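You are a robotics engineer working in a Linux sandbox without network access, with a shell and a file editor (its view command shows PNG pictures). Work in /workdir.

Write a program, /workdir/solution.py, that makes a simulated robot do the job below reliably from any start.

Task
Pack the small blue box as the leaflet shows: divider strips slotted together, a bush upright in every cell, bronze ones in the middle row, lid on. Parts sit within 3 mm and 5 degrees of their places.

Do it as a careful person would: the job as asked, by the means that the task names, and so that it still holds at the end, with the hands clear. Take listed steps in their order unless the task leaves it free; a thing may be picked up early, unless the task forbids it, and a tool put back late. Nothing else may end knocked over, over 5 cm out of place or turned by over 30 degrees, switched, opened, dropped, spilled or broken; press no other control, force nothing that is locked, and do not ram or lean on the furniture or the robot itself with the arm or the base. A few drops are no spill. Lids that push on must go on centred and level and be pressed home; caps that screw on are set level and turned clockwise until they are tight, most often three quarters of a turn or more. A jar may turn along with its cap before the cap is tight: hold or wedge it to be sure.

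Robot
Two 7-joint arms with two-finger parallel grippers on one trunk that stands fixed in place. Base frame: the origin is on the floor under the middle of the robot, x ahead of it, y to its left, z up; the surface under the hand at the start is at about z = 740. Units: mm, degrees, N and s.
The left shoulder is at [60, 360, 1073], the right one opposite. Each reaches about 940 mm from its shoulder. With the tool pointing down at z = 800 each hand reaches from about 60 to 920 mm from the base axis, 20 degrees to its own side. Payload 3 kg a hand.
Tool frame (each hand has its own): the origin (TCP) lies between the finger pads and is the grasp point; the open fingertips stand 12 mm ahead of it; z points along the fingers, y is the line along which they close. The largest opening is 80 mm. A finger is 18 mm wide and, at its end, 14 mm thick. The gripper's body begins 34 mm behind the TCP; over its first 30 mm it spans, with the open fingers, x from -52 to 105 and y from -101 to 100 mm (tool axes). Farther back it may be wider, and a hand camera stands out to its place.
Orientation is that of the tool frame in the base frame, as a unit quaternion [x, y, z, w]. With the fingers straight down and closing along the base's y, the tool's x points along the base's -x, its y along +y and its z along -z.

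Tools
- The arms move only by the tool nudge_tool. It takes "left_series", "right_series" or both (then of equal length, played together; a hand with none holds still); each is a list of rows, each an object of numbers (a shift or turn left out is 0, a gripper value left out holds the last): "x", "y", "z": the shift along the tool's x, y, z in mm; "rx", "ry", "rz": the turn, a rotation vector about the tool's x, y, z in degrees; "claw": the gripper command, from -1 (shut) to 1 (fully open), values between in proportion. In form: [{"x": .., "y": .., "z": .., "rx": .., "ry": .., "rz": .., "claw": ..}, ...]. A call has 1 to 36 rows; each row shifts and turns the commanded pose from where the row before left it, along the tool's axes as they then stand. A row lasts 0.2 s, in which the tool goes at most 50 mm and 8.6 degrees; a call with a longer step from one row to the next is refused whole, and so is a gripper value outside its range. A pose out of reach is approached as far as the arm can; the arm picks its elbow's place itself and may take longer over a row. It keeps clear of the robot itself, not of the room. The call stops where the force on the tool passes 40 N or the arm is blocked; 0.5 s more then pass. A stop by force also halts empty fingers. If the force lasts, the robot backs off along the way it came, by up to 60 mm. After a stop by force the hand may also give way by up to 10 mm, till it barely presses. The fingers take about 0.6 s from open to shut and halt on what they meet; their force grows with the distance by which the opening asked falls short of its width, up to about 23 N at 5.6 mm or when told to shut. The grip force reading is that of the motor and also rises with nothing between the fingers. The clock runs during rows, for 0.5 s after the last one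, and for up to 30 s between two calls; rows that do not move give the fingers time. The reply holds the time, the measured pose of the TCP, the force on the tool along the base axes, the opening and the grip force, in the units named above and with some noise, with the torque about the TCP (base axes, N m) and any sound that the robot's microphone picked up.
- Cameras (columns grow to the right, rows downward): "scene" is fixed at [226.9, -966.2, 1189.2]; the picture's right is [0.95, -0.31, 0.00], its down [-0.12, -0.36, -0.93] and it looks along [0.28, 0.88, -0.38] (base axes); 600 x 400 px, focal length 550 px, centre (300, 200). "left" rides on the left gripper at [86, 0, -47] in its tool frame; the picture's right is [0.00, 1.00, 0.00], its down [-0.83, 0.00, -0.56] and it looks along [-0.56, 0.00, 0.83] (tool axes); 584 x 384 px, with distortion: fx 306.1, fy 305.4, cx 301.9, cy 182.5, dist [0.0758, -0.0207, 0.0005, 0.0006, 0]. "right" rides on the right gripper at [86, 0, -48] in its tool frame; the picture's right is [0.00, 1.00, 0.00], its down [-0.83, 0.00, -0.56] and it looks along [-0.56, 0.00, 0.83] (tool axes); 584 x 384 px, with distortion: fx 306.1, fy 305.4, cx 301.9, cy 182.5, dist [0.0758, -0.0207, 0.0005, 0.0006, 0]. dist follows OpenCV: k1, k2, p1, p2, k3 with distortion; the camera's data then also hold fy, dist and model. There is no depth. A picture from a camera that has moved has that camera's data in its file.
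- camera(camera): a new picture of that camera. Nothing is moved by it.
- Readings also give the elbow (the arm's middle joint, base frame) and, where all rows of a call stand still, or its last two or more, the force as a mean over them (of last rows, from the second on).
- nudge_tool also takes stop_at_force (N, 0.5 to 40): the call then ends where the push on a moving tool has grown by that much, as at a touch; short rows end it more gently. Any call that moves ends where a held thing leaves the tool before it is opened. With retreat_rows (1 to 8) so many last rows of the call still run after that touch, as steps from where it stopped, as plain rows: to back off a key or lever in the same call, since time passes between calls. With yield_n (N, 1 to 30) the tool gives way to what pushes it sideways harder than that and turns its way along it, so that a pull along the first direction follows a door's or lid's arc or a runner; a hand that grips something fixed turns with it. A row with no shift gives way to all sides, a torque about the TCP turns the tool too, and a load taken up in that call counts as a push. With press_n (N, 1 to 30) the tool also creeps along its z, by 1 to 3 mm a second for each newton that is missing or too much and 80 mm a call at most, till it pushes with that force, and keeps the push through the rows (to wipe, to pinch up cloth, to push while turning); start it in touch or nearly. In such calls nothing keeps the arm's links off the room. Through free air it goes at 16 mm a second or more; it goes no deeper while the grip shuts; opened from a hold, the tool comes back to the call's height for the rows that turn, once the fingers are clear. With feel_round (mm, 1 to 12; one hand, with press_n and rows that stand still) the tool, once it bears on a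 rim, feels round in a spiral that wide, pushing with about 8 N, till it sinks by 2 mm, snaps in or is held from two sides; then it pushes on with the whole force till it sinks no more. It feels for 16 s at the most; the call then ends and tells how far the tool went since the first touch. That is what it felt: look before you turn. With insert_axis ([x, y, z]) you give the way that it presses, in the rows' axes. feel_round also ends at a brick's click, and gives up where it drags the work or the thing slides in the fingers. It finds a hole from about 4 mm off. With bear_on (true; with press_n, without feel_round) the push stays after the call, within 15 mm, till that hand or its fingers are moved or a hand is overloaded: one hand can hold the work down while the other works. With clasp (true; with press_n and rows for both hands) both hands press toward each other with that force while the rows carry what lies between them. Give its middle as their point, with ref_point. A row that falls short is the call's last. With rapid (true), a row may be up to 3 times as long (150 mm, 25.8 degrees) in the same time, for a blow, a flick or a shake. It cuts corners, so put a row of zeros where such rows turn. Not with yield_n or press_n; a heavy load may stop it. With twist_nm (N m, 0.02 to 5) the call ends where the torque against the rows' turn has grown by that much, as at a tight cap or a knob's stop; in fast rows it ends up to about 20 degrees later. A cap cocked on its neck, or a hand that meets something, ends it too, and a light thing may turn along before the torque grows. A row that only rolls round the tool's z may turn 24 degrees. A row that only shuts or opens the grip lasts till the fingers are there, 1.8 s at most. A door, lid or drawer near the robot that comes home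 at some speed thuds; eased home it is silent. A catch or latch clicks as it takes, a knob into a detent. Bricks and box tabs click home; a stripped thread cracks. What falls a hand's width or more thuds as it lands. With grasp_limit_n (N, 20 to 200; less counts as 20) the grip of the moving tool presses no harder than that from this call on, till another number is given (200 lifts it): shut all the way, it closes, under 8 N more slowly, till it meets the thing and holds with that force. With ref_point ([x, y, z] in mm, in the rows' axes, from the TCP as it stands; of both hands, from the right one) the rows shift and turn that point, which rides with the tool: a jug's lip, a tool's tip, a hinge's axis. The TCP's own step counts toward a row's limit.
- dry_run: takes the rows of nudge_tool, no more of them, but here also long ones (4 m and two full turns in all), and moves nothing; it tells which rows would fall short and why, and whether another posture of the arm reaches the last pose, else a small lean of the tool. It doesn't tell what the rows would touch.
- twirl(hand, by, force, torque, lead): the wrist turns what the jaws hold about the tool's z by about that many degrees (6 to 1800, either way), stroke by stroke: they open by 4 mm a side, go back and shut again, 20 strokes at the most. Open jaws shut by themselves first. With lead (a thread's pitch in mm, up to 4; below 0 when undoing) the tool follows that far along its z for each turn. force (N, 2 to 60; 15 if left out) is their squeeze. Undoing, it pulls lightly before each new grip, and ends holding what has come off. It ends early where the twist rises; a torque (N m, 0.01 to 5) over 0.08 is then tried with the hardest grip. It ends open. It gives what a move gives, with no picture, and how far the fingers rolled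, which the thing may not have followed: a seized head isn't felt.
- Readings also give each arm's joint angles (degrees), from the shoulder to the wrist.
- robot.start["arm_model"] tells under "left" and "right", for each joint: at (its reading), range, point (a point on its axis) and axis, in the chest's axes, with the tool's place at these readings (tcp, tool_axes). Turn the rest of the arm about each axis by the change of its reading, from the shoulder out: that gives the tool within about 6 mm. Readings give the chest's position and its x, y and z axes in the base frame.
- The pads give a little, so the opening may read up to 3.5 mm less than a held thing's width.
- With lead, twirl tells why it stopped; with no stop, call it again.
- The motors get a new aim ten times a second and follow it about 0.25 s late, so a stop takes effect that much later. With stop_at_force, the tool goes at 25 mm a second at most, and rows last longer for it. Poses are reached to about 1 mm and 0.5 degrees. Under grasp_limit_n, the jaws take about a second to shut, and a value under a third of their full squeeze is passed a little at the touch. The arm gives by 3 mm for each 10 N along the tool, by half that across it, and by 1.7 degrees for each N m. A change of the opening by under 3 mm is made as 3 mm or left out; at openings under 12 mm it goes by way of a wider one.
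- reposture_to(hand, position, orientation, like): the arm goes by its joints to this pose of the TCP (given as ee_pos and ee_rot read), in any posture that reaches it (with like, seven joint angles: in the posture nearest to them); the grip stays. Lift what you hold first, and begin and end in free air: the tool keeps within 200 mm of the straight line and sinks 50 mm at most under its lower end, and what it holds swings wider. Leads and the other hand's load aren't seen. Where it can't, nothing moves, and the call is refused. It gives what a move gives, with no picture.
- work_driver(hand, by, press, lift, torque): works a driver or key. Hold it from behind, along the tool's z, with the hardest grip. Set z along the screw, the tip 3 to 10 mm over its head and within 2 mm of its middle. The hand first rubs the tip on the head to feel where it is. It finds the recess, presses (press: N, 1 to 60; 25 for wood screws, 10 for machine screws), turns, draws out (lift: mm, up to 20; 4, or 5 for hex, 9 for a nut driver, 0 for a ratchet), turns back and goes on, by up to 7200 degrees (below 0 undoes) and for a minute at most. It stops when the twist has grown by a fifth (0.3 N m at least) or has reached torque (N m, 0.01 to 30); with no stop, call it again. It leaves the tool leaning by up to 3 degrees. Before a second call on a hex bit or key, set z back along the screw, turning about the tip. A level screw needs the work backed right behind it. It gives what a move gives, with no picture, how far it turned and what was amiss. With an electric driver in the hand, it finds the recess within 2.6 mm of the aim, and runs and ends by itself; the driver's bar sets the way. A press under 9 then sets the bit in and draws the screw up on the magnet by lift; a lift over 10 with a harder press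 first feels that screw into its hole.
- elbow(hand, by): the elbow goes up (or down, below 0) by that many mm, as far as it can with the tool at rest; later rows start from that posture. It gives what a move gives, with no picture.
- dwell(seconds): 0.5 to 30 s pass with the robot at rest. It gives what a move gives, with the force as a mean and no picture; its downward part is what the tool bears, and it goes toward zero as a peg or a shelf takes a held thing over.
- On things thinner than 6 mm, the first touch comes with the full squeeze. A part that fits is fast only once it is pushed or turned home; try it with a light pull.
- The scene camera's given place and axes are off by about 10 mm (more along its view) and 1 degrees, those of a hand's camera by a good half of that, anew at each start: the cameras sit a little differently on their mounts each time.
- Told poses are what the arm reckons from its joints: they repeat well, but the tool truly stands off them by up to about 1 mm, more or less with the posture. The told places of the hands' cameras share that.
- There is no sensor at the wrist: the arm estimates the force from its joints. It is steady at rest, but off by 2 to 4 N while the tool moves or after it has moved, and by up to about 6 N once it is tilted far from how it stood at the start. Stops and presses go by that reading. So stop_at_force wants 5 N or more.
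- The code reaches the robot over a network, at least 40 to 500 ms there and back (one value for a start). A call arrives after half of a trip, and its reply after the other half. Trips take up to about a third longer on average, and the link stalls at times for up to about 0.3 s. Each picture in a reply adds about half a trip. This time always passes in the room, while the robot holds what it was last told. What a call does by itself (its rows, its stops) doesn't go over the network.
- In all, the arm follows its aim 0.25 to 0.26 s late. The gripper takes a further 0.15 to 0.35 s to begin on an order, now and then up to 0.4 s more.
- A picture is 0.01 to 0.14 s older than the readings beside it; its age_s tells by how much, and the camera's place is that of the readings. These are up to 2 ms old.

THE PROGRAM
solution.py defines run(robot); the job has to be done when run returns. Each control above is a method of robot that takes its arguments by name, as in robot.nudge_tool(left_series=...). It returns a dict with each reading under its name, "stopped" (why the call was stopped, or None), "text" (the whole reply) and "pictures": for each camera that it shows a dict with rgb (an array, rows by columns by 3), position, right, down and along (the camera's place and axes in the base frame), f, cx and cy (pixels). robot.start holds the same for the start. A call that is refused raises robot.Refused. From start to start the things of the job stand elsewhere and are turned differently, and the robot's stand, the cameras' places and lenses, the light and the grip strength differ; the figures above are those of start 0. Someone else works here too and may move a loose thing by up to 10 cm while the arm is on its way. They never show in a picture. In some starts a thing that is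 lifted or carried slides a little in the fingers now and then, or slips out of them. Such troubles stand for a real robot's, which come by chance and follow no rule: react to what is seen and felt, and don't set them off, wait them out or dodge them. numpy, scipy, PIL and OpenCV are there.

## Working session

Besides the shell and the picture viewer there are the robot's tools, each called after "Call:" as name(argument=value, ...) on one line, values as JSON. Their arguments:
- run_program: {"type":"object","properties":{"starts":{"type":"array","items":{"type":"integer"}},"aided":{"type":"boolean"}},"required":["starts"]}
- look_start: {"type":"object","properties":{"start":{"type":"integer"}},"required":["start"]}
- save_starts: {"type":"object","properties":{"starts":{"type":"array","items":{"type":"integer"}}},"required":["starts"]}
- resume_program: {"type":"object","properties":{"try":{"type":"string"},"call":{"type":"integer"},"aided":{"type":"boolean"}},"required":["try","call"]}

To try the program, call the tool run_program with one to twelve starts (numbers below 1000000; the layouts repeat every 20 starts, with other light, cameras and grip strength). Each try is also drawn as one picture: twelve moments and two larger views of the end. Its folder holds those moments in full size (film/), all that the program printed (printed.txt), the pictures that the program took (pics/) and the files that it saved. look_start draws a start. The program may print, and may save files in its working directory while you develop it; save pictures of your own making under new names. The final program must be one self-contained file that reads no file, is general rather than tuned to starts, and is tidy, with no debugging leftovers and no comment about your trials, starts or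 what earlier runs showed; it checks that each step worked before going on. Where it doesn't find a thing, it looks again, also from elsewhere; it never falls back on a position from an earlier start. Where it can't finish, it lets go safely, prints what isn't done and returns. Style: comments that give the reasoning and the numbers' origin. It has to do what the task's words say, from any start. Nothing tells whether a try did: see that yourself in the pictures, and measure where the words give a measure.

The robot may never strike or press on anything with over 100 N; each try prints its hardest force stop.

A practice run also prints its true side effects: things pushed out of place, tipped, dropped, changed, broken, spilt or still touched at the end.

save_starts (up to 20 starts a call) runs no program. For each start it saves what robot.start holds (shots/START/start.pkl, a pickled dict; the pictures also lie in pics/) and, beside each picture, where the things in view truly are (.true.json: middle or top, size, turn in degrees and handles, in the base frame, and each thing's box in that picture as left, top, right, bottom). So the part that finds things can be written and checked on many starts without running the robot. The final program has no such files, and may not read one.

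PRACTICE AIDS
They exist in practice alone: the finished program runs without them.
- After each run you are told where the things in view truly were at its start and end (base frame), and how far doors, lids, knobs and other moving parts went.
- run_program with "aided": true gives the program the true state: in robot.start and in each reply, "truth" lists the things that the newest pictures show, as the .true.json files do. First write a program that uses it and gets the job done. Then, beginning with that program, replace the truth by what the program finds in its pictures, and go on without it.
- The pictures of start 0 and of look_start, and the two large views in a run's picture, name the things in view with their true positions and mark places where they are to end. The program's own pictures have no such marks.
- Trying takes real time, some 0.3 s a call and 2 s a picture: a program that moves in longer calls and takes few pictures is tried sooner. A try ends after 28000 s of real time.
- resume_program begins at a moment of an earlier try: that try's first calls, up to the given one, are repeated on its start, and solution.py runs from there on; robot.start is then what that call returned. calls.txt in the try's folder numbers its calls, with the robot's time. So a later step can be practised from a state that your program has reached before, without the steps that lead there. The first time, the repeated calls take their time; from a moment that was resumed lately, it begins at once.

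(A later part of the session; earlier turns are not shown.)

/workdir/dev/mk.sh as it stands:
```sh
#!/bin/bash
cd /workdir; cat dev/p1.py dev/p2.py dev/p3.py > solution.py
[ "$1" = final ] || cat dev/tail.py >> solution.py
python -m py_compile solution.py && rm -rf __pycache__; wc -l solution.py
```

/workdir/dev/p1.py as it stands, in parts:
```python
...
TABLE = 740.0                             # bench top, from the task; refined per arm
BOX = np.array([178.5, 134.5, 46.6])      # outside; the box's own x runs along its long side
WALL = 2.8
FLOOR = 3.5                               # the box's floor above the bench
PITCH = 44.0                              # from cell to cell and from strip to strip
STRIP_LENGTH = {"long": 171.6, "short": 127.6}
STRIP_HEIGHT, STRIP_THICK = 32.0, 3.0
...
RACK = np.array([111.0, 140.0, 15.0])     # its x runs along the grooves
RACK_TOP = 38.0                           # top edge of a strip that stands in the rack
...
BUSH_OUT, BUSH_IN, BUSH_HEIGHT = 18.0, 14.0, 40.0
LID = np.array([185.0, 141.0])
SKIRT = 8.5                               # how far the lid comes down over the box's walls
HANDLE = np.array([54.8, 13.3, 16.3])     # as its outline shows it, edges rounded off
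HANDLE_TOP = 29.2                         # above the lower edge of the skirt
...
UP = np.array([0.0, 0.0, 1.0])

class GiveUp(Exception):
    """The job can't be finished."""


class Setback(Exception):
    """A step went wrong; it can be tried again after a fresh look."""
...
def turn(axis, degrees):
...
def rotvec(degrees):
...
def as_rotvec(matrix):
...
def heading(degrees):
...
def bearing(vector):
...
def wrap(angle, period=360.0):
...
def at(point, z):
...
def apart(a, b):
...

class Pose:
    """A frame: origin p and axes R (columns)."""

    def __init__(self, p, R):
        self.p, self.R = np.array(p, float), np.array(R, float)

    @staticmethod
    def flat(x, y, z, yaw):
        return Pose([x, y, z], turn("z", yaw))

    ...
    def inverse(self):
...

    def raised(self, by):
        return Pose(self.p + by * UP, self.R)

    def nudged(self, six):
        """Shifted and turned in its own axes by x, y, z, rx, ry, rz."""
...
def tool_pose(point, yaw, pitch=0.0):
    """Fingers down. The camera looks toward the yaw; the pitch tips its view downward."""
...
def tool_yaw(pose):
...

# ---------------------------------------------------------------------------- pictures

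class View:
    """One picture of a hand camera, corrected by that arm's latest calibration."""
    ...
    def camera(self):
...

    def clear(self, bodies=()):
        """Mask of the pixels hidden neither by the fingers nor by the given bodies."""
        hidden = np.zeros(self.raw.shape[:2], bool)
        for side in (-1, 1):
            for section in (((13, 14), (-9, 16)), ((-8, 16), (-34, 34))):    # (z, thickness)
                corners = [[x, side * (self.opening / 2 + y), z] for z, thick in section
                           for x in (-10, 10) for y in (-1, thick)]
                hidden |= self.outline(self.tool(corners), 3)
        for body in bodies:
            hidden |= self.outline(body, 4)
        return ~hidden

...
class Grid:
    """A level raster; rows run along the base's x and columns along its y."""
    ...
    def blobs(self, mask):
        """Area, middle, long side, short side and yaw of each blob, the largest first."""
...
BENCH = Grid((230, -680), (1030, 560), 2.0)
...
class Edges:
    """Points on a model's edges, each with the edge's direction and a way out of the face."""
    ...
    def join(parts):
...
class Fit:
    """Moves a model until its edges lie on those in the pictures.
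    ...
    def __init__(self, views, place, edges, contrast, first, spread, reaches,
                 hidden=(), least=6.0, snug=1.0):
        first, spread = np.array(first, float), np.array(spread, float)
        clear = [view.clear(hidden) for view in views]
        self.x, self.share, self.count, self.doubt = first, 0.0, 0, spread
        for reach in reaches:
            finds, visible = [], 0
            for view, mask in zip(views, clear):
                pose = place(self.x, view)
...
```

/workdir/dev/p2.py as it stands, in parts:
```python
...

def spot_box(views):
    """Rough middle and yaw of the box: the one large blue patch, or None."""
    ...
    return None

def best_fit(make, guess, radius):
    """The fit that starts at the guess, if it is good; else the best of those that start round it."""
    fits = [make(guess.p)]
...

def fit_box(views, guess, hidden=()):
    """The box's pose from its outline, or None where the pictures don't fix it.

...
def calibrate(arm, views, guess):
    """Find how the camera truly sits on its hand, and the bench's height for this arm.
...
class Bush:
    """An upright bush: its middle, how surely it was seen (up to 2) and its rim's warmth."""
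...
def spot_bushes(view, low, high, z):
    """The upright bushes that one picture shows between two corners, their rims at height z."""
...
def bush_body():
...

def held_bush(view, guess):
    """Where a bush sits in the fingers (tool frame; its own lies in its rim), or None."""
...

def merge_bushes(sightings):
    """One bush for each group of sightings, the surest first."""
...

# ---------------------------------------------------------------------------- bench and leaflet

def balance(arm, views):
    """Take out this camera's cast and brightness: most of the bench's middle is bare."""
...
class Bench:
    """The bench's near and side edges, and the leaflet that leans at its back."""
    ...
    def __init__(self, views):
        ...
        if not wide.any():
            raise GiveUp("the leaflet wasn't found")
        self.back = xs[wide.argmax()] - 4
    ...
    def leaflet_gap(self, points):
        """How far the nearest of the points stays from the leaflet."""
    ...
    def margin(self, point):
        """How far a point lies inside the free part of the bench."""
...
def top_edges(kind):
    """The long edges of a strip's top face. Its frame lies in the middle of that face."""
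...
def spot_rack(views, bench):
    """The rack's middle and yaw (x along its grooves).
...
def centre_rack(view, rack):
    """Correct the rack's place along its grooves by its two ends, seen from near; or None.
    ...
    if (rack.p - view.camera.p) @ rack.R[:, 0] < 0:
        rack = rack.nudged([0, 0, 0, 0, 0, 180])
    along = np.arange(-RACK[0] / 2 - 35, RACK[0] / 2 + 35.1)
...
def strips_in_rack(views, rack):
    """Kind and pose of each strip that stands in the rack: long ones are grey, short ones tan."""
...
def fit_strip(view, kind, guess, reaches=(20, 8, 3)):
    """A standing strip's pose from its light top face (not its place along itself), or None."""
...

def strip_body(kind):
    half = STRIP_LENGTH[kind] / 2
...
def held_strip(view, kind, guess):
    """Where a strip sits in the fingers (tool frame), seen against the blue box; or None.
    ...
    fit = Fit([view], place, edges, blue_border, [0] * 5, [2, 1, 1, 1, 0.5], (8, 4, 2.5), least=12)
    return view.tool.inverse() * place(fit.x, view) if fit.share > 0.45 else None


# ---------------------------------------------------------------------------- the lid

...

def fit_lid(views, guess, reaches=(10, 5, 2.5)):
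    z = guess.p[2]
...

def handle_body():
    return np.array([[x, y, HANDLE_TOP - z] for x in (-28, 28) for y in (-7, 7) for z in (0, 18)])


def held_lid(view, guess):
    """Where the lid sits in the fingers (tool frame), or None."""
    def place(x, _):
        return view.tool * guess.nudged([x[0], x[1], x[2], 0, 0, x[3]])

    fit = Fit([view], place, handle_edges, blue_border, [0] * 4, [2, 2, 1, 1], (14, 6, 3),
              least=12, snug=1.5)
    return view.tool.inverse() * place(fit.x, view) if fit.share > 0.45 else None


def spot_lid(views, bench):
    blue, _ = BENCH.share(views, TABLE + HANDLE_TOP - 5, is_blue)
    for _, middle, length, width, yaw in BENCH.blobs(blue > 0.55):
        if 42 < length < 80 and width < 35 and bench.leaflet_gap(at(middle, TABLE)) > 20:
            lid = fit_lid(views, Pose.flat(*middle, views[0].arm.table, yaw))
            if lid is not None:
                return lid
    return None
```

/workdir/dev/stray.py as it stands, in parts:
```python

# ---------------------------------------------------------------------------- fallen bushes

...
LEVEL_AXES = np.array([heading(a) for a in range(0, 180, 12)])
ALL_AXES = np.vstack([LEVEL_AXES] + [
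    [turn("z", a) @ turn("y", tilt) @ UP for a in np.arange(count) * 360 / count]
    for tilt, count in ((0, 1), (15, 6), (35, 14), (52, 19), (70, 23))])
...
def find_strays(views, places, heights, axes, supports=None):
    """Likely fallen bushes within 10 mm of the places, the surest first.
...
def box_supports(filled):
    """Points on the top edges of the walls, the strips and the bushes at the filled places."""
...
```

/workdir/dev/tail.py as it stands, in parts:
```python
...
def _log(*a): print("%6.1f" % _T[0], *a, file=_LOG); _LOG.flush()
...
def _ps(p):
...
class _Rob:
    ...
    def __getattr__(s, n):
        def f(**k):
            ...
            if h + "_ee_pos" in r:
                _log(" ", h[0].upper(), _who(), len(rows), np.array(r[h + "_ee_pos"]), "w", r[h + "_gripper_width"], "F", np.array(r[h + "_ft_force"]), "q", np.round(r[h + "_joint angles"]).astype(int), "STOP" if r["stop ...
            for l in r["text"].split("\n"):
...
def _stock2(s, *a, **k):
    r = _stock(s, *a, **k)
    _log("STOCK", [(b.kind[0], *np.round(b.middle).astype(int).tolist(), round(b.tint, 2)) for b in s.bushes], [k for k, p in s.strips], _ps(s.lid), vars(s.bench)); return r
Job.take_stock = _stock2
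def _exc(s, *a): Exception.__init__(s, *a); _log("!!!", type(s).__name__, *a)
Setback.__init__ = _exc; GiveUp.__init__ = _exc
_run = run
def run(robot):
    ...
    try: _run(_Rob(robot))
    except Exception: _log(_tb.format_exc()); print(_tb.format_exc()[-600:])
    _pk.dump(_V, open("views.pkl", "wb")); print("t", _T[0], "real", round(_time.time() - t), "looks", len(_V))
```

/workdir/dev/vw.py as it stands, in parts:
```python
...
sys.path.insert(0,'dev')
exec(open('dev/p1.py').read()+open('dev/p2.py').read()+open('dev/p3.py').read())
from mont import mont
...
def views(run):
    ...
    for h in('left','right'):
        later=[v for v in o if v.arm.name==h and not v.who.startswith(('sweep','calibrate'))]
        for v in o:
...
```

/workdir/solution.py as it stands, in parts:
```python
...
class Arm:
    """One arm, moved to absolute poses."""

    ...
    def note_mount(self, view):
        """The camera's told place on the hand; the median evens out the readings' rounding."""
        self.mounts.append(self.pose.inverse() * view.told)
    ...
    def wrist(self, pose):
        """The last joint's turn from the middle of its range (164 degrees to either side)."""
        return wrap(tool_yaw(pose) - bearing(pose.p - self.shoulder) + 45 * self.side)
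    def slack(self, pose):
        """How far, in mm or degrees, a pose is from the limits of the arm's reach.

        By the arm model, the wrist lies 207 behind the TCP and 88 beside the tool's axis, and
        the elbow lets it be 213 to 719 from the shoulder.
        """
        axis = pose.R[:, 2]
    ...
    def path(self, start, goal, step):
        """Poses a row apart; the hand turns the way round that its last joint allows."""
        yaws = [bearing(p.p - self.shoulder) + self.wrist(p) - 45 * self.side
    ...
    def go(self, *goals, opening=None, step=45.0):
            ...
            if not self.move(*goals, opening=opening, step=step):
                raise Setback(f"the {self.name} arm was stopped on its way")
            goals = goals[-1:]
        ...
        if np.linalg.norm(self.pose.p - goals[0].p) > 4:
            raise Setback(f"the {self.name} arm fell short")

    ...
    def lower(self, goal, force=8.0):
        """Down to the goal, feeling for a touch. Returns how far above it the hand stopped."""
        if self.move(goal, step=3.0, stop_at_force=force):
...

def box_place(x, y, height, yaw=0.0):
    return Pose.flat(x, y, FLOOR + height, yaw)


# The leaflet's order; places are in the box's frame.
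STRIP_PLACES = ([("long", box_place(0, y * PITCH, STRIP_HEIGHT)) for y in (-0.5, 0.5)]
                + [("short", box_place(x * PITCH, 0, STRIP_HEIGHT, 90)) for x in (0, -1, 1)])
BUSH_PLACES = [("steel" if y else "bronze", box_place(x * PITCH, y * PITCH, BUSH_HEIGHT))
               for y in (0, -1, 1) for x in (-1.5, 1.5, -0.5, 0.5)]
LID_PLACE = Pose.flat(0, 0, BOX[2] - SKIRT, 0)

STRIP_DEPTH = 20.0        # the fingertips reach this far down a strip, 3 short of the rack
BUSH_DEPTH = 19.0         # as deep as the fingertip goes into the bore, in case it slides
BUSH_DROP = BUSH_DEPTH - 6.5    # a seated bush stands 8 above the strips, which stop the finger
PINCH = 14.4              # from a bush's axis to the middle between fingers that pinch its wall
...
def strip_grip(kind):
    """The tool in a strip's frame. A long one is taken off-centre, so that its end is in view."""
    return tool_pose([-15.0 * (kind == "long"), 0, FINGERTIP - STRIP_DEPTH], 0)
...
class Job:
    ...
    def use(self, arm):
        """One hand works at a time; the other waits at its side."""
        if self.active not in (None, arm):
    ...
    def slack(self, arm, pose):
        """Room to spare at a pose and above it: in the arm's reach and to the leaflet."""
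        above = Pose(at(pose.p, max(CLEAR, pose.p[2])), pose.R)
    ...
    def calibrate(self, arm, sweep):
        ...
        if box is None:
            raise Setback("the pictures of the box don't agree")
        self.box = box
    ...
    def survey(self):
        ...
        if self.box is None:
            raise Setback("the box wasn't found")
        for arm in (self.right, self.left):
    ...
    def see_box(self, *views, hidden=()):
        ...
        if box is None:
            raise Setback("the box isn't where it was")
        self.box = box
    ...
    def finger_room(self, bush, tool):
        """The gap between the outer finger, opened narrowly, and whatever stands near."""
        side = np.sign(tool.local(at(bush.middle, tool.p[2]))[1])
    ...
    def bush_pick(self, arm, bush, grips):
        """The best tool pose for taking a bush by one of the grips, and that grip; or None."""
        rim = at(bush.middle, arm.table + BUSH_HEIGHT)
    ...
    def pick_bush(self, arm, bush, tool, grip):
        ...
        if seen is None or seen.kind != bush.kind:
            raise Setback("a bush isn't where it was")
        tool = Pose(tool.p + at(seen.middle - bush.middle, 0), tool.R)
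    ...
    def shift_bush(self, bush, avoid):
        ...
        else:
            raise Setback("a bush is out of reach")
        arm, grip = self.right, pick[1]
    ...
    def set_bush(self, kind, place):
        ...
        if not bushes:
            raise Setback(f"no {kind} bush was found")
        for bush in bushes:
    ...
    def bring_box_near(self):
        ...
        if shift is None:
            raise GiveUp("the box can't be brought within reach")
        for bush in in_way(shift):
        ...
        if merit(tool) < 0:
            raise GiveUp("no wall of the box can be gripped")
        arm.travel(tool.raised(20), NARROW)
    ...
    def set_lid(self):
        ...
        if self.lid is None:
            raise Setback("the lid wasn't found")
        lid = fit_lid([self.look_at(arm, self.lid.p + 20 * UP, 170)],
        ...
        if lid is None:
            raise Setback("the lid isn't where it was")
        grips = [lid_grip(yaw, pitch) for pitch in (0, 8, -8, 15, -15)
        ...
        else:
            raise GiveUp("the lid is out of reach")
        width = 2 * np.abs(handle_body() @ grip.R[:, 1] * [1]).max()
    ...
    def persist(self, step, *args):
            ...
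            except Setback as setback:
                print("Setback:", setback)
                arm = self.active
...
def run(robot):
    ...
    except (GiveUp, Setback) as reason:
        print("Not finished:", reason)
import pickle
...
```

View /tmp/a.png

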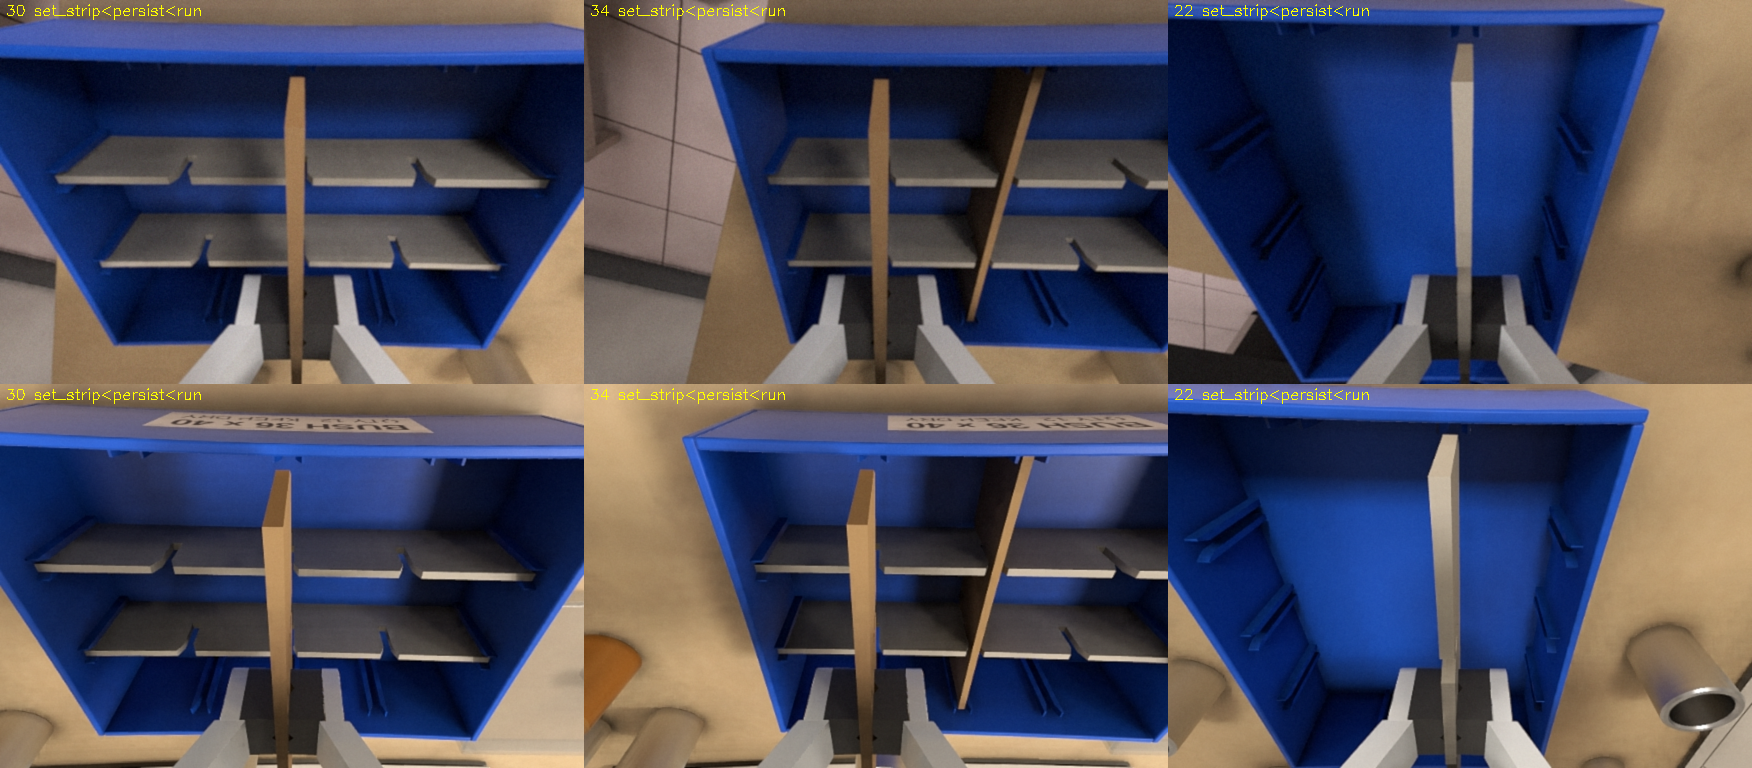

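```bash
cd /workdir && cp dev/p1.py /tmp/p1.bak && cp dev/p2.py /tmp/p2.bak && cp dev/p3.py dev/p3_old.py && python - <<'EOF'
import re
def sub(s,a,b,n=1):
    assert s.count(a)>=1,a
    return s.replace(a,b) if n==0 else s.replace(a,b,n)
def cut(s,start,end,new=''):
    i=s.index(start); j=s.index(end,i) if end else len(s)
    return s[:i]+new+s[j:]
s=open('dev/p1.py').read()
s=sub(s,'SKIRT = 8.5 ','SKIRT = 7.7 ')
s=sub(s,'''    def clear(self, bodies=()):
        """Mask of the pixels hidden neither by the fingers nor by the given bodies."""''','''    def clear(self, load=None):
        """Mask of the pixels hidden neither by the fingers nor by a load (tool frame)."""''')
s=sub(s,'''        for body in bodies:
            hidden |= self.outline(body, 4)
''','''        if load is not None:
            hidden |= self.outline(self.tool(load), 4)
''')
s=sub(s,'hidden=(), least=6.0','load=None, least=6.0')
s=sub(s,'view.clear(hidden) for','view.clear(load) for')
s=sub(s,'''class Pose:
''','''def distances(points, place):
    """From each of many points to one place, as seen from above."""
    return np.linalg.norm(points[..., :2] - place[:2], axis=-1)


class Pose:
''')
s=sub(s,'''    def raised(self, by):
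        return Pose(self.p + by * UP, self.R)
''','''    def shifted(self, by):
        return Pose(self.p + by, self.R)

    def raised(self, by):
        return self.shifted(by * UP)

    def spun(self, degrees):
        return Pose(self.p, self.R @ turn("z", degrees))
''')
s=sub(s,'''# ---------------------------------------------------------------------------- pictures
''','''def box_place(x, y, height, yaw=0.0):
    return Pose.flat(x * PITCH, y * PITCH, FLOOR + height, yaw)


# The leaflet's order. Places are in the box's frame, at the top of a strip or a bush.
STRIP_PLACES = ([("long", box_place(0, y, STRIP_HEIGHT)) for y in (-0.5, 0.5)]
                + [("short", box_place(x, 0, STRIP_HEIGHT, 90)) for x in (0, -1, 1)])
BUSH_PLACES = [("steel" if y else "bronze", box_place(x, y, BUSH_HEIGHT))
               for y in (0, -1, 1) for x in (-1.5, 1.5, -0.5, 0.5)]
LID_PLACE = Pose.flat(0, 0, BOX[2] - SKIRT, 0)


# ---------------------------------------------------------------------------- pictures
''')
open('dev/p1.py','w').write(s)

s=open('dev/p2.py').read()
s=cut(s,'def spot_box','def best_fit','''def spot_box(views, bench):
    """Rough middle and yaw of the box: the one large blue patch on the bench, or None."""
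    blue, _ = BENCH.share(views, TABLE + 30, is_blue)
    cell = cv2.getStructuringElement(cv2.MORPH_ELLIPSE, (21, 21))    # bridges packed bushes
    patches = cv2.morphologyEx((blue > 0.4).astype(np.uint8), cv2.MORPH_CLOSE, cell)
    for _, middle, length, width, yaw in BENCH.blobs(patches):
        if 165 < length < 235 and 120 < width < 190 and bench.margin(middle) > 30:
            return Pose.flat(*middle, TABLE, yaw)
    return None


''')
s=sub(s,'''    """The fit that starts at the guess, if it is good; else the best of those that start round it."""''','''    """The fit that starts at the guess if it is good, else the best of those round it."""''')
s=sub(s,'def fit_box(views, guess, hidden=()):','def fit_box(views, guess, load=None):')
s=sub(s,'''                   hidden)''','''                   load)''')
s=cut(s,'def held_bush','def merge_bushes')
s=sub(s,'''# ---------------------------------------------------------------------------- bench and leaflet
''','''def read_cells(views, box):
    """For each cell, the bush that stands in it (its middle in the box's frame), or None.

    Two pictures have to agree, since a bush that lies on top can pass for one from one side.
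    """
    rims = box.p[2] + FLOOR + BUSH_HEIGHT
    seen = [bush for view in views for bush in spot_bushes(view, box.p - 125, box.p + 125, rims)]
    cells = []
    for _, place in BUSH_PLACES:
        near = [bush for bush in seen if apart(bush.middle, box(place.p)) < 5]
        if len(near) < 2:
            cells.append(None)
            continue
        middle = np.median([box.local(at(bush.middle, rims))[:2] for bush in near], axis=0)
        cells.append(Bush(middle, 2.0, np.median([bush.tint for bush in near])))
    return cells


# ---------------------------------------------------------------------------- bench and leaflet
''')
s=sub(s,'rack.nudged([0, 0, 0, 0, 0, 180])','rack.spun(180)')
s=sub(s,'''def strip_body(kind):''','''def strip_in_box(views, kind, pose):
    """Whether a strip's top shows at its place. An empty place scores under 0.1."""
    fit = Fit(views, lambda x, _: pose.nudged([0, x[0], x[1], 0, 0, x[2]]),
              lambda eye: top_edges(kind), darker_outside, [0] * 3, [2, 2, 2], (5, 3), least=10)
    return fit.share > 0.35 and np.abs(fit.x).max() < 3


def strip_body(kind):''')
s=sub(s,'''    return view.tool.inverse() * place(fit.x, view) if fit.share > 0.45 else None


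# ---------------------------------------------------------------------------- the lid''','''    # Against the blue, the light end looks half a millimetre longer than it is.
    held = view.tool.inverse() * place(fit.x - [end * 0.5, 0, 0, 0, 0], view)
    return held if fit.share > 0.45 else None


# ---------------------------------------------------------------------------- the lid''')
s=cut(s,'def fit_lid',None,'''def handle_body():
    return np.array([[x, y, HANDLE_TOP - z] for x in (-28, 28) for y in (-7, 7) for z in (0, 18)])


def on_bench(lid):
    return lid.p[2] < TABLE + 5


def fit_lid(views, guess):
    """The lid's pose, or None. Off the bench its height and lean are fitted too."""
    if on_bench(guess):
        guess = Pose.flat(*guess.p[:2], views[0].arm.table, guess.yaw)
    loose = 0.01 if on_bench(guess) else 8
    fit = Fit(views, lambda x, _: guess.nudged(x), handle_edges, blue_border, [0] * 6,
              [10, 10, loose, loose, loose, 10], (10, 5, 2.5), least=12, snug=1.5)
    if fit.share < 0.6 or fit.count < 40 or fit.doubt.max() > 2:
        return None
    return guess.nudged(fit.x)


def spot_lid(views, bench):
    """The lid on the bench, on the box or half-way between, or None."""
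    for z in TABLE + LID_PLACE.p[2] * np.array([0, 1.1, 0.6]):
        blue, _ = BENCH.share(views, z + HANDLE_TOP - 5, is_blue)
        for _, middle, length, width, yaw in BENCH.blobs(blue > 0.55):
            if 42 < length < 80 and width < 35 and bench.leaflet_gap(at(middle, TABLE)) > 20:
                lid = fit_lid(views, Pose.flat(*middle, z, yaw))
                if lid is not None:
                    return lid
    return None
''')
open('dev/p2.py','w').write(s)
EOF
cat > dev/p3.py <<'EOF'


# ---------------------------------------------------------------------------- arms

# The gripper's body with its camera, in the tool frame (from the task), and the wrist behind it.
HAND_LOW, HAND_HIGH = np.array([-52, -101, -300]), np.array([105, 101, -34])
HAND = np.array([[x, y, z] for x in (-52, 105) for y in (-101, 101) for z in (-34, -64)]
                + [[x, y, -270] for x in (-60, 60) for y in (-60, 60)])
FINGERTIP = 12.0          # ahead of the TCP
CLEAR = TABLE + 105       # with the TCP this high, what it holds is 25 above the box


class Arm:
    """One arm, moved to absolute poses."""

    def __init__(self, robot, name):
        self.robot, self.name = robot, name
        self.side = 1 if name == "left" else -1
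        self.shoulder = np.array([60.0, self.side * 360.0, 1073.0])
        self.camera_error, self.calibrated = Pose(np.zeros(3), np.eye(3)), False
        self.balance, self.table = np.ones(3), TABLE
        self.read(robot.start)
        self.aim = self.pose      # rows count from the commanded pose, not from the measured one
        self.origin = None        # the pose and opening with which the held thing was taken
        self.mounts = []
        self.note_mount(View(robot.start["pictures"][name], self))

    def read(self, reply):
        self.pose = Pose(reply[self.name + "_ee_pos"],
                         Rotation.from_quat(reply[self.name + "_ee_rot"]).as_matrix())
        self.opening = reply[self.name + "_gripper_width"]
        self.joints = reply[self.name + "_joint angles"]

    def note_mount(self, view):
        """The camera's told place on the hand; the median evens out the readings' rounding."""
        self.mounts.append(self.pose.inverse() * view.told)
        first = self.mounts[0].R
        self.mount = Pose(np.median([m.p for m in self.mounts], 0), first @ rotvec(
            np.median([as_rotvec(first.T @ m.R) for m in self.mounts], 0)))

    def look(self):
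        view = View(self.robot.camera(camera=self.name)["pictures"][self.name], self)
        self.note_mount(view)
        return view

    def wrist(self, pose):
        """The last joint's turn from the middle of its range (164 degrees to either side)."""
        return wrap(tool_yaw(pose) - bearing(pose.p - self.shoulder) + 45 * self.side)

    def slack(self, pose):
        """How far, in mm or degrees, a pose is from the limits of the arm's reach.

        By the arm model, the wrist lies 207 behind the TCP and 88 beside the tool's axis, and
        the elbow lets it be 213 to 719 from the shoulder.
        """
        axis = pose.R[:, 2]
        back = self.shoulder - (pose.p - 207 * axis)
        along = back @ axis
        stretch = np.hypot(np.linalg.norm(back - along * axis) - 88, along)
        return min(710 - stretch, stretch - 220, 152 - abs(self.wrist(pose)))

    def path(self, start, goal, step):
        """Poses a row apart; the hand turns the way round that its last joint allows."""
        yaws = [bearing(p.p - self.shoulder) + self.wrist(p) - 45 * self.side
                for p in (start, goal)]
        first, last = (turn("z", -yaw) @ p.R for yaw, p in zip(yaws, (start, goal)))
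        tip, spin, shift = as_rotvec(first.T @ last), yaws[1] - yaws[0], goal.p - start.p
        count = int(max(np.linalg.norm(shift) / step, (abs(spin) + np.linalg.norm(tip)) / 8)) + 1
        return [Pose(start.p + t * shift, turn("z", yaws[0] + t * spin) @ first @ rotvec(t * tip))
                for t in np.arange(1, count + 1) / count]

    def move(self, *goals, opening=None, step=45.0, **options):
        """Go through the goals in straight lines. Returns False if the move was stopped."""
        poses = [self.aim]
        for goal in goals:
            # A row of rest at each corner keeps the lagging arm from cutting it.
            poses += self.path(poses[-1], goal, step) + [goal]
        for first in range(0, len(poses) - 1, 36):
            part, rows = poses[first:first + 37], []
            for a, b in zip(part, part[1:]):
                shift = a.inverse() * b
                rows.append(dict(zip(("x", "y", "z", "rx", "ry", "rz"),
                                     map(float, [*shift.p, *as_rotvec(shift.R)]))))
                if opening is not None:
                    rows[-1]["claw"] = float(opening) / 40 - 1
            reply = self.robot.nudge_tool(**{self.name + "_series": rows}, **options)
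            self.read(reply)
            if reply["stopped"]:
                straight = np.linalg.norm(as_rotvec(part[0].R.T @ part[-1].R)) < 2
                self.aim = Pose(self.pose.p, part[-1].R if straight else self.pose.R)
                return False
            # The readings scatter by 0.5 mm; leaning on them a little stops any drift.
            error = part[-1].inverse() * self.pose
            self.aim = part[-1].nudged([*0.4 * error.p, *0.3 * as_rotvec(error.R)])
        return True

    def go(self, *goals, opening=None, step=45.0):
        """A move through free air, which has to arrive, with its load if it has one."""
        for _ in range(2):
            arrived = self.move(*goals, opening=opening, step=step)
            if self.origin is not None and self.opening < 1:
                self.origin = None
                raise Setback(f"a part slipped out of the {self.name} hand")
            if not arrived:
                raise Setback(f"the {self.name} arm was stopped on its way")
            goals = goals[-1:]
            if np.linalg.norm(self.pose.p - goals[0].p) < 1.5:
                return
        if np.linalg.norm(self.pose.p - goals[0].p) > 4:
            raise Setback(f"the {self.name} arm fell short")

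    def travel(self, goal, opening=None):
        """Up to a safe height if need be, across, and down to the goal; gently with a load."""
        rise, sink = CLEAR - self.aim.p[2], CLEAR - goal.p[2]
        self.go(*[self.aim.raised(rise)] * int(rise > 3), *[goal.raised(sink)] * int(sink > 3),
                goal, opening=opening, step=45.0 if self.origin is None else 35.0)

    def lower(self, goal, force=8.0):
        """Down to the goal, feeling for a touch. Returns how far above it the hand stopped."""
        if self.move(goal, step=3.0, stop_at_force=force):
            return 0.0
        return max(self.pose.p[2] - goal.p[2], 0.0)

    def lift(self, by):
        self.go(self.aim.raised(by), step=15.0)

    def grip(self, opening):
        """Open or shut the fingers; a jolt as they meet a thing can stop them early."""
        row = {"claw": float(opening) / 40 - 1}
        for _ in range(3):
            reply = self.robot.nudge_tool(**{self.name + "_series": [row]})
            self.read(reply)
            if not reply["stopped"]:
                break
            self.aim = self.pose
        return self.opening

    def take(self, tool, above, opening, widths, name):
        """Come down by touch from that far above and shut on a thing of such a width."""
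        self.travel(tool.raised(above), opening) if apart(self.aim.p, tool.p) > 30 else self.go(
            tool.raised(above), opening=opening)
        if self.lower(tool) > 2.5:
            raise Setback(f"a finger met something on its way to the {name}")
        if not widths[0] < self.grip(0) < widths[1]:
            self.grip(opening)
            raise Setback(f"the fingers missed the {name}")
        self.origin = tool, opening

    def let_go(self, rise):
        opening, self.origin = self.origin[1], None
        self.grip(opening)
        self.lift(rise)

    def set_down(self, tool):
        """Stand the load on the bench or in the rack, by touch."""
        self.travel(tool.raised(20))
        self.lower(tool.raised(-1.5))
        self.let_go(50)

    def back_off(self):
        """After a setback: straight up, and whatever is still held goes back where it was."""
        self.move(self.aim.raised(max(CLEAR - self.aim.p[2], 0)), step=15.0)
        if self.origin is not None and self.opening > 1:
            self.set_down(self.origin[0])
        self.origin = None

    @property
    def flipped(self):
        """The shoulder can swing half round as the upper arm passes the vertical. The arm is
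        then near the end of its first joint, and its calibration no longer holds."""
        return max(abs(self.joints[0]), abs(self.joints[2])) > 100

    def park(self):
        rest = tool_pose([580, self.side * 480, 1000], 0)
        self.move(self.aim.raised(max(CLEAR + 30 - self.aim.p[2], 0)), rest)
        if self.flipped or apart(self.pose.p, rest.p) > 5:
            self.read(self.robot.reposture_to(
                hand=self.name, position=rest.p.tolist(), orientation=[0, 1, 0, 0],
                like=[13 * self.side, 15, 0, 110, 0, 55, 13 * self.side]))
            self.aim = self.pose


# ---------------------------------------------------------------------------- grips

STRIP_DEPTH = 20.0        # the fingertips reach this far down a strip, 3 short of the rack
BUSH_DEPTH = 19.0         # and this far into a bore, which leaves room for a slide
BUSH_DROP = BUSH_DEPTH - 6.5    # a seated bush stands 8 above the strips, which stop the finger
PINCH = 14.4              # from a bush's axis to the middle between fingers that pinch its wall
NARROW = 14.0             # the opening with which a finger fits into a bore or between strips
STRIP_WIDTHS = 1.2, 3.3   # openings that go with a strip, less the pads' give
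WALL_WIDTHS = 4.0, 9.0    # and with a bush's wall, whose curve the flat inner pad bridges

# A bush topples at atan(18 / 20) = 42 degrees, so one that is set down leaning by 28 rights
# itself. The hand has to tip by the other 62, which is all that its body's corner allows.
MOST_PITCH = 62.0


def strip_grip(kind):
    """The tool in a strip's frame. A long one is taken off-centre, so that its end is in view."""
    return tool_pose([-15.0 * (kind == "long"), 0, FINGERTIP - STRIP_DEPTH], 0)


def bush_grip(side, pitch=0.0):
    """The tool in the frame of a bush's rim, pinching its wall on the +y or -y side."""
    return tool_pose([0, side * PINCH, FINGERTIP - BUSH_DEPTH], 0, pitch)


def lid_grip(yaw, pitch=0.0):
    return tool_pose([0, 0, HANDLE_TOP + FINGERTIP - 13.0], yaw, pitch)


def cell_tools(place, grip):
    """The tool poses with which a bush, held by that grip, fits into the cell at that place.

    The outer finger needs a corner where four cells meet: it passes between the neighbours.
    """
    return [place.spun(d - bearing(grip.p)) * grip for d in (45, 135, 225, 315)
            if (np.abs(place.p + 31 * heading(d))[:2] < BOX[:2] / 2 - 20).all()]


def hand_clear(tool, obstacles):
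    local = tool.local(obstacles)
    return not ((local > HAND_LOW - 6) & (local < HAND_HIGH + 6)).all(1).any()


def stray_grips(stray, obstacles):
    """Ways to take a fallen bush: the tool's pose, the width gripped, and the lean of the
    bush's axis from the fingers' line toward the camera (None when gripped by its ends).

    It is taken across its diameter near one end. Where something stands beside it, it can be
    taken by the top of its two ends, which only serves to move it into the open.
    """
    azimuth, level = bearing(stray.axis), stray.tilt > 80
    ways = []
    for yaw in range(0, 360, 30) if stray.tilt < 12 else (azimuth, azimuth + 180):
        axis = -stray.axis if level and stray.axis @ heading(yaw) > 0 else stray.axis
        ways.append((yaw, stray.centre + 11 * axis, 2 * BUSH_OUT, axis))
    if level:
        ways += [(azimuth + d, stray.centre + 13 * UP, BUSH_HEIGHT, None) for d in (-90, 90)]
    for pitch in (0, -15, 15):
        for yaw, point, width, axis in ways:
            tool = tool_pose(point, yaw, pitch).nudged([0, 0, 9 - FINGERTIP, 0, 0, 0])
            x, y, z = tool.local(obstacles).T
            # The fingers open by 5 a side and are 16 thick, more toward their roots.
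            under = (np.abs(x) < 12) & (np.abs(y) < width / 2 + 23 + 0.7 * np.maximum(-8 - z, 0))
            rise = max(FINGERTIP + 1.5 - z[under & (np.abs(y) > 13)].min(initial=99), 0)
            tool = tool.nudged([0, 0, -rise, 0, 0, 0])
            bite = 9 - rise + 9 * (0 if axis is None else axis[2])
            if bite > 5 and hand_clear(tool, obstacles):
                x, _, z = np.zeros(3) if axis is None else axis @ tool.R
                yield tool, width, None if axis is None else np.degrees(np.arctan2(x, -z))


# ---------------------------------------------------------------------------- the job

class Job:
    """What is known of the bench, and the steps that pack the box."""

    def __init__(self, robot):
        self.left, self.right = Arm(robot, "left"), Arm(robot, "right")
        self.active = None
        self.bench = self.box = self.rack = self.lid = None
        self.clutter = np.zeros((0, 3))      # where the bench isn't bare
        self.strips = []                     # kind and pose of each strip in the rack
        self.bushes = []                     # upright on the bench
        self.strays, self.duds = [], []      # fallen bushes, and places where none turned out
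        self.divided = [False] * len(STRIP_PLACES)
        self.cells = [None] * len(BUSH_PLACES)
        self.redone = set()                  # cells whose bush has been taken out once
        self.surveys = self.setbacks = 0
        self.surveyed = self.inspected = self.full = self.closed = False

    # ------------------------------------------------------------------------ getting about

    def use(self, arm):
        """One hand works at a time; the other waits at its side."""
        if self.active not in (None, arm):
            self.active.park()
        self.active = arm
        return arm

    def slack(self, arm, pose):
        """Room to spare at a pose and above it: in the arm's reach and to the leaflet."""
        above = Pose(at(pose.p, max(CLEAR, pose.p[2])), pose.R)
        return min(arm.slack(pose), arm.slack(above), self.bench.leaflet_gap(pose(HAND)) - 5)

    @staticmethod
    def merit(arm, pose, room):
        """Room counts up to 25 mm; beyond that, the less the wrist has to turn the better."""
        return min(room, 25) - abs(arm.wrist(pose) - arm.wrist(arm.aim)) / 30

    def best(self, arm, poses):
        """The best of the poses within reach, or None."""
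        return max((pose for pose in poses if self.slack(arm, pose) > 0), default=None,
                   key=lambda pose: self.merit(arm, pose, self.slack(arm, pose)))

    def circle(self, arm, point, distance):
        """Pictures of a point from up to four sides and tilts, spread over the wrist's range."""
        ahead, views = bearing(point - arm.shoulder) - 45 * arm.side, []
        for swing, pitch in ((-110, 0), (-35, -12), (35, 20), (110, 0)):
            poses = [tool_pose(point, ahead + swing * share, pitch + more)
                     for share in (1, 0.7, 0.4) for more in (0, -10, -20)]
            # The point is to lie a little above the picture's middle, clear of the fingers.
            poses = [pose.shifted(-pose.R @ (arm.mount.p + distance * np.array([-0.48, 0, 0.877])))
                     for pose in poses]
            pose = next((pose for pose in poses if self.slack(arm, pose) > 0), None)
            if pose is not None:
                self.use(arm).travel(pose, 80)
                views.append(arm.look())
        return views

    def obstacles(self, but=None):
        """Points on top of the things that are known to stand on the bench."""
        parts = [self.box(box_supports([place for _, place in BUSH_PLACES]))]
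        parts += [Edges.circle(BUSH_OUT, BUSH_HEIGHT, 1, 24).points + at(bush.middle, TABLE)
                  for bush in self.bushes if bush is not but]
        rack = [STRIP_LENGTH["long"], RACK[1], RACK_TOP] if self.strips else RACK
        for thing, (x, y, z) in ((self.rack, rack), (self.lid, [*LID, HANDLE_TOP])):
            if thing is not None:
                parts.append(thing(Grid((-x / 2, -y / 2), (x / 2 + 4, y / 2 + 4), 8.0)
                                   .points(z).reshape(-1, 3)))
        return np.vstack(parts)

    # ------------------------------------------------------------------------ finding things

    def sweep(self):
        """Twelve overlapping pictures of the bench from 300 above it, each time from new places."""
        shift = 25 * min(self.surveys, 1) * heading(137 * self.surveys)
        rows, views = ((430, 25), (570, 25), (700, 15)), []
        self.surveys += 1
        for arm, columns in ((self.right, (-130, -400)), (self.left, (90, 330))):
            if self.active is None:
                self.left.park()
            for y, way in zip(columns, (1, -1)):
                for x, pitch in rows[::way]:
                    self.use(arm).travel(tool_pose(shift + [x, y, 1030], 0, pitch), 80)
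                    views.append(arm.look())
            balance(arm, views[-6:])
        return views

    def survey(self):
        """Find everything afresh: the box and what is in it, the parts, and what has fallen."""
        views = self.sweep()
        self.bench = self.bench or Bench(views)
        box = spot_box(views, self.bench)
        if box is not None:
            # The box is the same turned half round; its frame has to stay as it was.
            self.box = box.spun(180) if self.box and box.R[0] @ self.box.R[0] < 0 else box
        elif self.box is None:
            raise Setback("the box wasn't found")
        if not self.left.calibrated:
            self.measure_box(self.left, views)
        near = [] if self.full else self.inspect(views)
        self.take_stock(views)
        if not self.full and len(self.bushes) < self.cells.count(None):
            self.seek_strays(views, near)
        self.surveyed = True

    def measure_box(self, arm, sweep=()):
        """Look at the box from all round; an arm's first such look calibrates its camera."""
        views = self.circle(arm, at(self.box.p, TABLE + 30), 200)
        if len(views) < 2:
            raise Setback("the box is too far away to be looked at")
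        if arm.calibrated:
            box = fit_box(views, self.box)
        else:
            box = calibrate(arm, views + [view for view in sweep if view.arm is arm], self.box)
        if box is None:
            raise Setback("the pictures of the box don't agree")
        self.box, arm.calibrated = box, True
        return views

    def inspect(self, sweep=()):
        """Read from pictures which strips and bushes are in the box."""
        views = self.measure_box(self.right, sweep)
        self.divided = [done or strip_in_box(views, kind, self.box * place)
                        for done, (kind, place) in zip(self.divided, STRIP_PLACES)]
        if all(self.divided):
            self.cells = read_cells(views, self.box)
        self.inspected = True
        return views

    def see_box(self, views, load=None):
        """Follow the box's small shifts in pictures taken close above it."""
        box = fit_box(views, self.box, load)
        if box is None or apart(box.p, self.box.p) > 5:
            self.active.lift(70)
            box = fit_box([self.active.look()], self.box, load)
        if box is None or apart(box.p, self.box.p) > 8:
            raise Setback("the box isn't where it was")
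        self.box = box

    def in_open(self, point):
        """Whether a bush could stand here: before the leaflet, not in the box or on the rack."""
        point = at(point, TABLE)
        return (self.bench.leaflet_gap(point) > 0 and all(
            (np.abs(thing.local(point))[:2] > size[:2] / 2 + 8).any()
            for thing, size in ((self.box, BOX), (self.rack, RACK))))

    def sight_bushes(self, view, low, high):
        found = spot_bushes(view, low, high, view.arm.table + BUSH_HEIGHT)
        return [bush for bush in found if self.in_open(bush.middle)]

    def take_stock(self, views):
        """Find the rack, the lid and the upright bushes in a sweep's pictures."""
        if self.rack is None:
            # Only a rack with strips in it is easily told from the bench, so it is remembered.
            self.rack = spot_rack(views, self.bench)
            self.strips = strips_in_rack(views, self.rack)
        self.lid = spot_lid(views, self.bench)
        self.bushes = merge_bushes([
            bush for view in views for bush in
            self.sight_bushes(view, view.camera.p[:2] - [170, 260], view.camera.p[:2] + [270, 260])])
        bare, _ = BENCH.share(views, TABLE + BUSH_OUT, is_bench)
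        self.clutter = BENCH.points(TABLE + BOX[2])[::4, ::4][gaussian_filter(bare, 3)[::4, ::4] < 0.7]
        self.strays = []

    def strays_near(self, views, places):
        """Fallen bushes near the places, on the bench or on top of the box."""
        over = [p for p in places if (np.abs(self.box.local(p))[:2] < BOX[:2] / 2).all()]
        filled = [place for (_, place), bush in zip(BUSH_PLACES, self.cells) if bush]
        # A bush wedged in a cell has its centre 42 above the bench, one on another's rim 64.
        strays = find_strays(views, over, self.box.p[2] + np.arange(40, 66, 4), ALL_AXES,
                             self.box(box_supports(filled)))
        beside = [p for p in places if self.in_open(p)
                  and all(apart(p, bush.middle) > BUSH_OUT + 8 for bush in self.bushes)]
        strays += find_strays(views, beside, [TABLE + BUSH_OUT], LEVEL_AXES)
        for stray in strays:
            stray.quality -= 0.18 * sum(apart(dud, stray.centre) < 20 for dud in self.duds)
        # Real ones score 1.35 to 1.85; chance likenesses seldom pass 1.3.
        return sorted((s for s in strays if s.quality > 1.27), key=lambda s: -s.quality)

    def seek_strays(self, sweep, near):
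        """A bush is missing: search what isn't bare bench, and the top of the box."""
        cells = np.unique(np.round(self.clutter / 20) * 20, axis=0)
        strays = self.strays_near(sweep, [
            p for p in cells if self.bench.margin(p) > 5 and self.in_open(p)])
        if all(self.divided):
            strays += self.strays_near(near, [
                self.box([x, y, 0]) for x in range(-80, 81, 20) for y in range(-60, 61, 20)])
        for stray in sorted(strays, key=lambda stray: -stray.quality):
            if len(self.strays) < 3 and all(apart(stray.centre, s.centre) > 25 for s in self.strays):
                self.strays.append(stray)

    # ------------------------------------------------------------------------ strips

    def pick_strip(self, kind):
        """Take a strip of that kind from the rack; returns its entry in the list."""
        arm, grip = self.use(self.left), strip_grip(kind)
        options = [(self.best(arm, [entry[1].spun(d) * grip for d in (0, 180)]), entry)
                   for entry in self.strips if entry[0] == kind]
        for tool, entry in options:
            for back, height in ((25, 150), (45, 180)) if tool else ():
                arm.travel(Pose(at(entry[1].p, TABLE + height), tool.R)
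                           .nudged([back, 0, 0, 0, 0, 0]), NARROW)
                view, guess = arm.look(), tool * grip.inverse()
                rack = centre_rack(view, self.rack)
                strip = fit_strip(view, kind, Pose(at(guess.p, arm.table + RACK_TOP), guess.R))
                if rack is not None and strip is not None:
                    # The strips stand about centred in the rack.
                    self.rack, strip = rack, strip.nudged([strip.local(rack.p)[0], 0, 0, 0, 0, 0])
                    arm.take(strip * grip, STRIP_DEPTH + 8, NARROW, STRIP_WIDTHS, "strip")
                    arm.lift(50)
                    return entry
        self.rack = None
        raise Setback(f"no {kind} strip was found in the rack")

    def set_strip(self, index):
        arm, (kind, place) = self.left, STRIP_PLACES[index]
        entry, held = self.pick_strip(kind), strip_grip(kind).inverse()
        tool = self.best(arm, [self.box * place.spun(d) * held.inverse() for d in (0, 180)])
        place, load = self.box.inverse() * tool * held, held(strip_body(kind))
        # The guides take about a millimetre of error, so the box is measured from two heights
        # and the strip's own seat in the fingers as well.
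        arm.travel(tool.raised(85))
        high = arm.look()
        self.see_box([high], load)
        arm.go((self.box * place * held.inverse()).raised(50))
        low = arm.look()
        self.see_box([high, low], load)
        tool = self.box * place * (held_strip(low, kind, held) or held).inverse()
        arm.go(tool.raised(46))
        # A strip that slid touches the floor some mm early; one that catches stops 16 or more high.
        if arm.lower(tool.raised(0.5)) > 9:
            raise Setback("the strip caught on its way in")
        self.strips.remove(entry)
        arm.let_go(90)
        view = arm.look()
        self.see_box([view])
        if fit_strip(view, kind, self.box * place, (8, 3)) is None:
            raise Setback("the strip wasn't seen in its place")
        self.divided[index] = True

    # ------------------------------------------------------------------------ bushes

    def finger_room(self, bush, tool, obstacles):
        """The gap between the outer finger, opened narrowly, and whatever stands near."""
        side = np.sign(tool.local(at(bush.middle, tool.p[2]))[1])
        finger = tool([[x, -side * y, FINGERTIP] for x in (-9, 0, 9) for y in (7, 15, 23)])
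        return min(distances(obstacles, point).min() for point in finger)

    def bush_pick(self, arm, bush, grips):
        """The best tool pose for taking a bush by one of the grips, and that grip; or None."""
        rim, obstacles = at(bush.middle, arm.table + BUSH_HEIGHT), self.obstacles(bush)
        obstacles = obstacles[np.argsort(distances(obstacles, rim))[:200]]
        options = []
        for grip in grips:
            for yaw in range(-180, 180, 15):
                tool = Pose.flat(*rim, yaw) * grip
                room = min(self.slack(arm, tool), 2 * (self.finger_room(bush, tool, obstacles) - 5))
                if room > 0:
                    options.append((self.merit(arm, tool, room), tool, grip))
        return max(options, key=lambda option: option[0])[1:] if options else None

    def pick_bush(self, arm, bush, tool):
        """Take a bush after a close look. Returns False if that look calls for another plan."""
        self.use(arm).travel(tool.raised(80), NARROW)
        seen = merge_bushes(self.sight_bushes(arm.look(), bush.middle - 130, bush.middle + 130))
        count, self.bushes = len(self.bushes), seen + [
            old for old in self.bushes if old is not bush
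            and all(apart(old.middle, new.middle) > 2 * BUSH_IN for new in seen)]
        if len(self.bushes) < count:
            raise Setback("a bush isn't where it was")
        same = next((new for new in seen if apart(new.middle, bush.middle) < 8), None)
        if same is None or same.kind != bush.kind:
            return False
        tool = tool.shifted(at(same.middle - bush.middle, 0))
        if self.finger_room(same, tool, self.obstacles(same)) < 2:
            return False
        arm.take(tool, BUSH_DEPTH + 8, NARROW, WALL_WIDTHS, "bush")
        self.bushes.remove(same)
        self.taken = same
        arm.lift(30)
        return True

    def resting_pose(self, arm, centre, axis, pitch, near, keep_off=()):
        """A tool pose that sets a held bush (centre and axis in the tool frame) on bare bench
        where the right hand reaches it with ease; or None."""
        obstacles = np.vstack([self.obstacles(), self.clutter, *keep_off])
        spots = BENCH.points(arm.table)[::8, ::8].reshape(-1, 3)
        spots = spots[np.abs(distances(spots, self.right.shoulder) - 545) < 195]
        # Steeply tipped, the hand has to lean away from the robot for the wrist's sake.
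        swings = (0, 20, -20, 40, -40) if pitch > 25 else range(-180, 180, 30)
        for spot in spots[np.argsort(distances(spots, near))]:
            if self.bench.margin(spot) < 60 or distances(obstacles, spot).min() < 48:
                continue
            tools = []
            for swing in swings:
                axes = tool_pose(spot, bearing(spot - arm.shoulder) + swing, pitch).R
                upright = min(abs(axes[2] @ axis), 1.0)
                height = BUSH_HEIGHT / 2 * upright + BUSH_OUT * np.sqrt(1 - upright ** 2)
                tools.append(Pose(spot + height * UP - axes @ centre, axes))
            tool = self.best(arm, [tool for tool in tools if self.slack(arm, tool) > 10
                                   and hand_clear(tool, obstacles)])
            if tool is not None:
                return tool
        return None

    def pinched_rest(self, arm, grip, pitch, near, keep_off=()):
        held = grip.inverse()
        return self.resting_pose(arm, held(-BUSH_HEIGHT / 2 * UP), held.R[:, 2], pitch, near,
                                 keep_off)

    def shift_bush(self, bush, keep_off=()):
        """Stand a bush on a better place, with a leaning hand or the left one if need be."""
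        for arm in (self.right, self.left):
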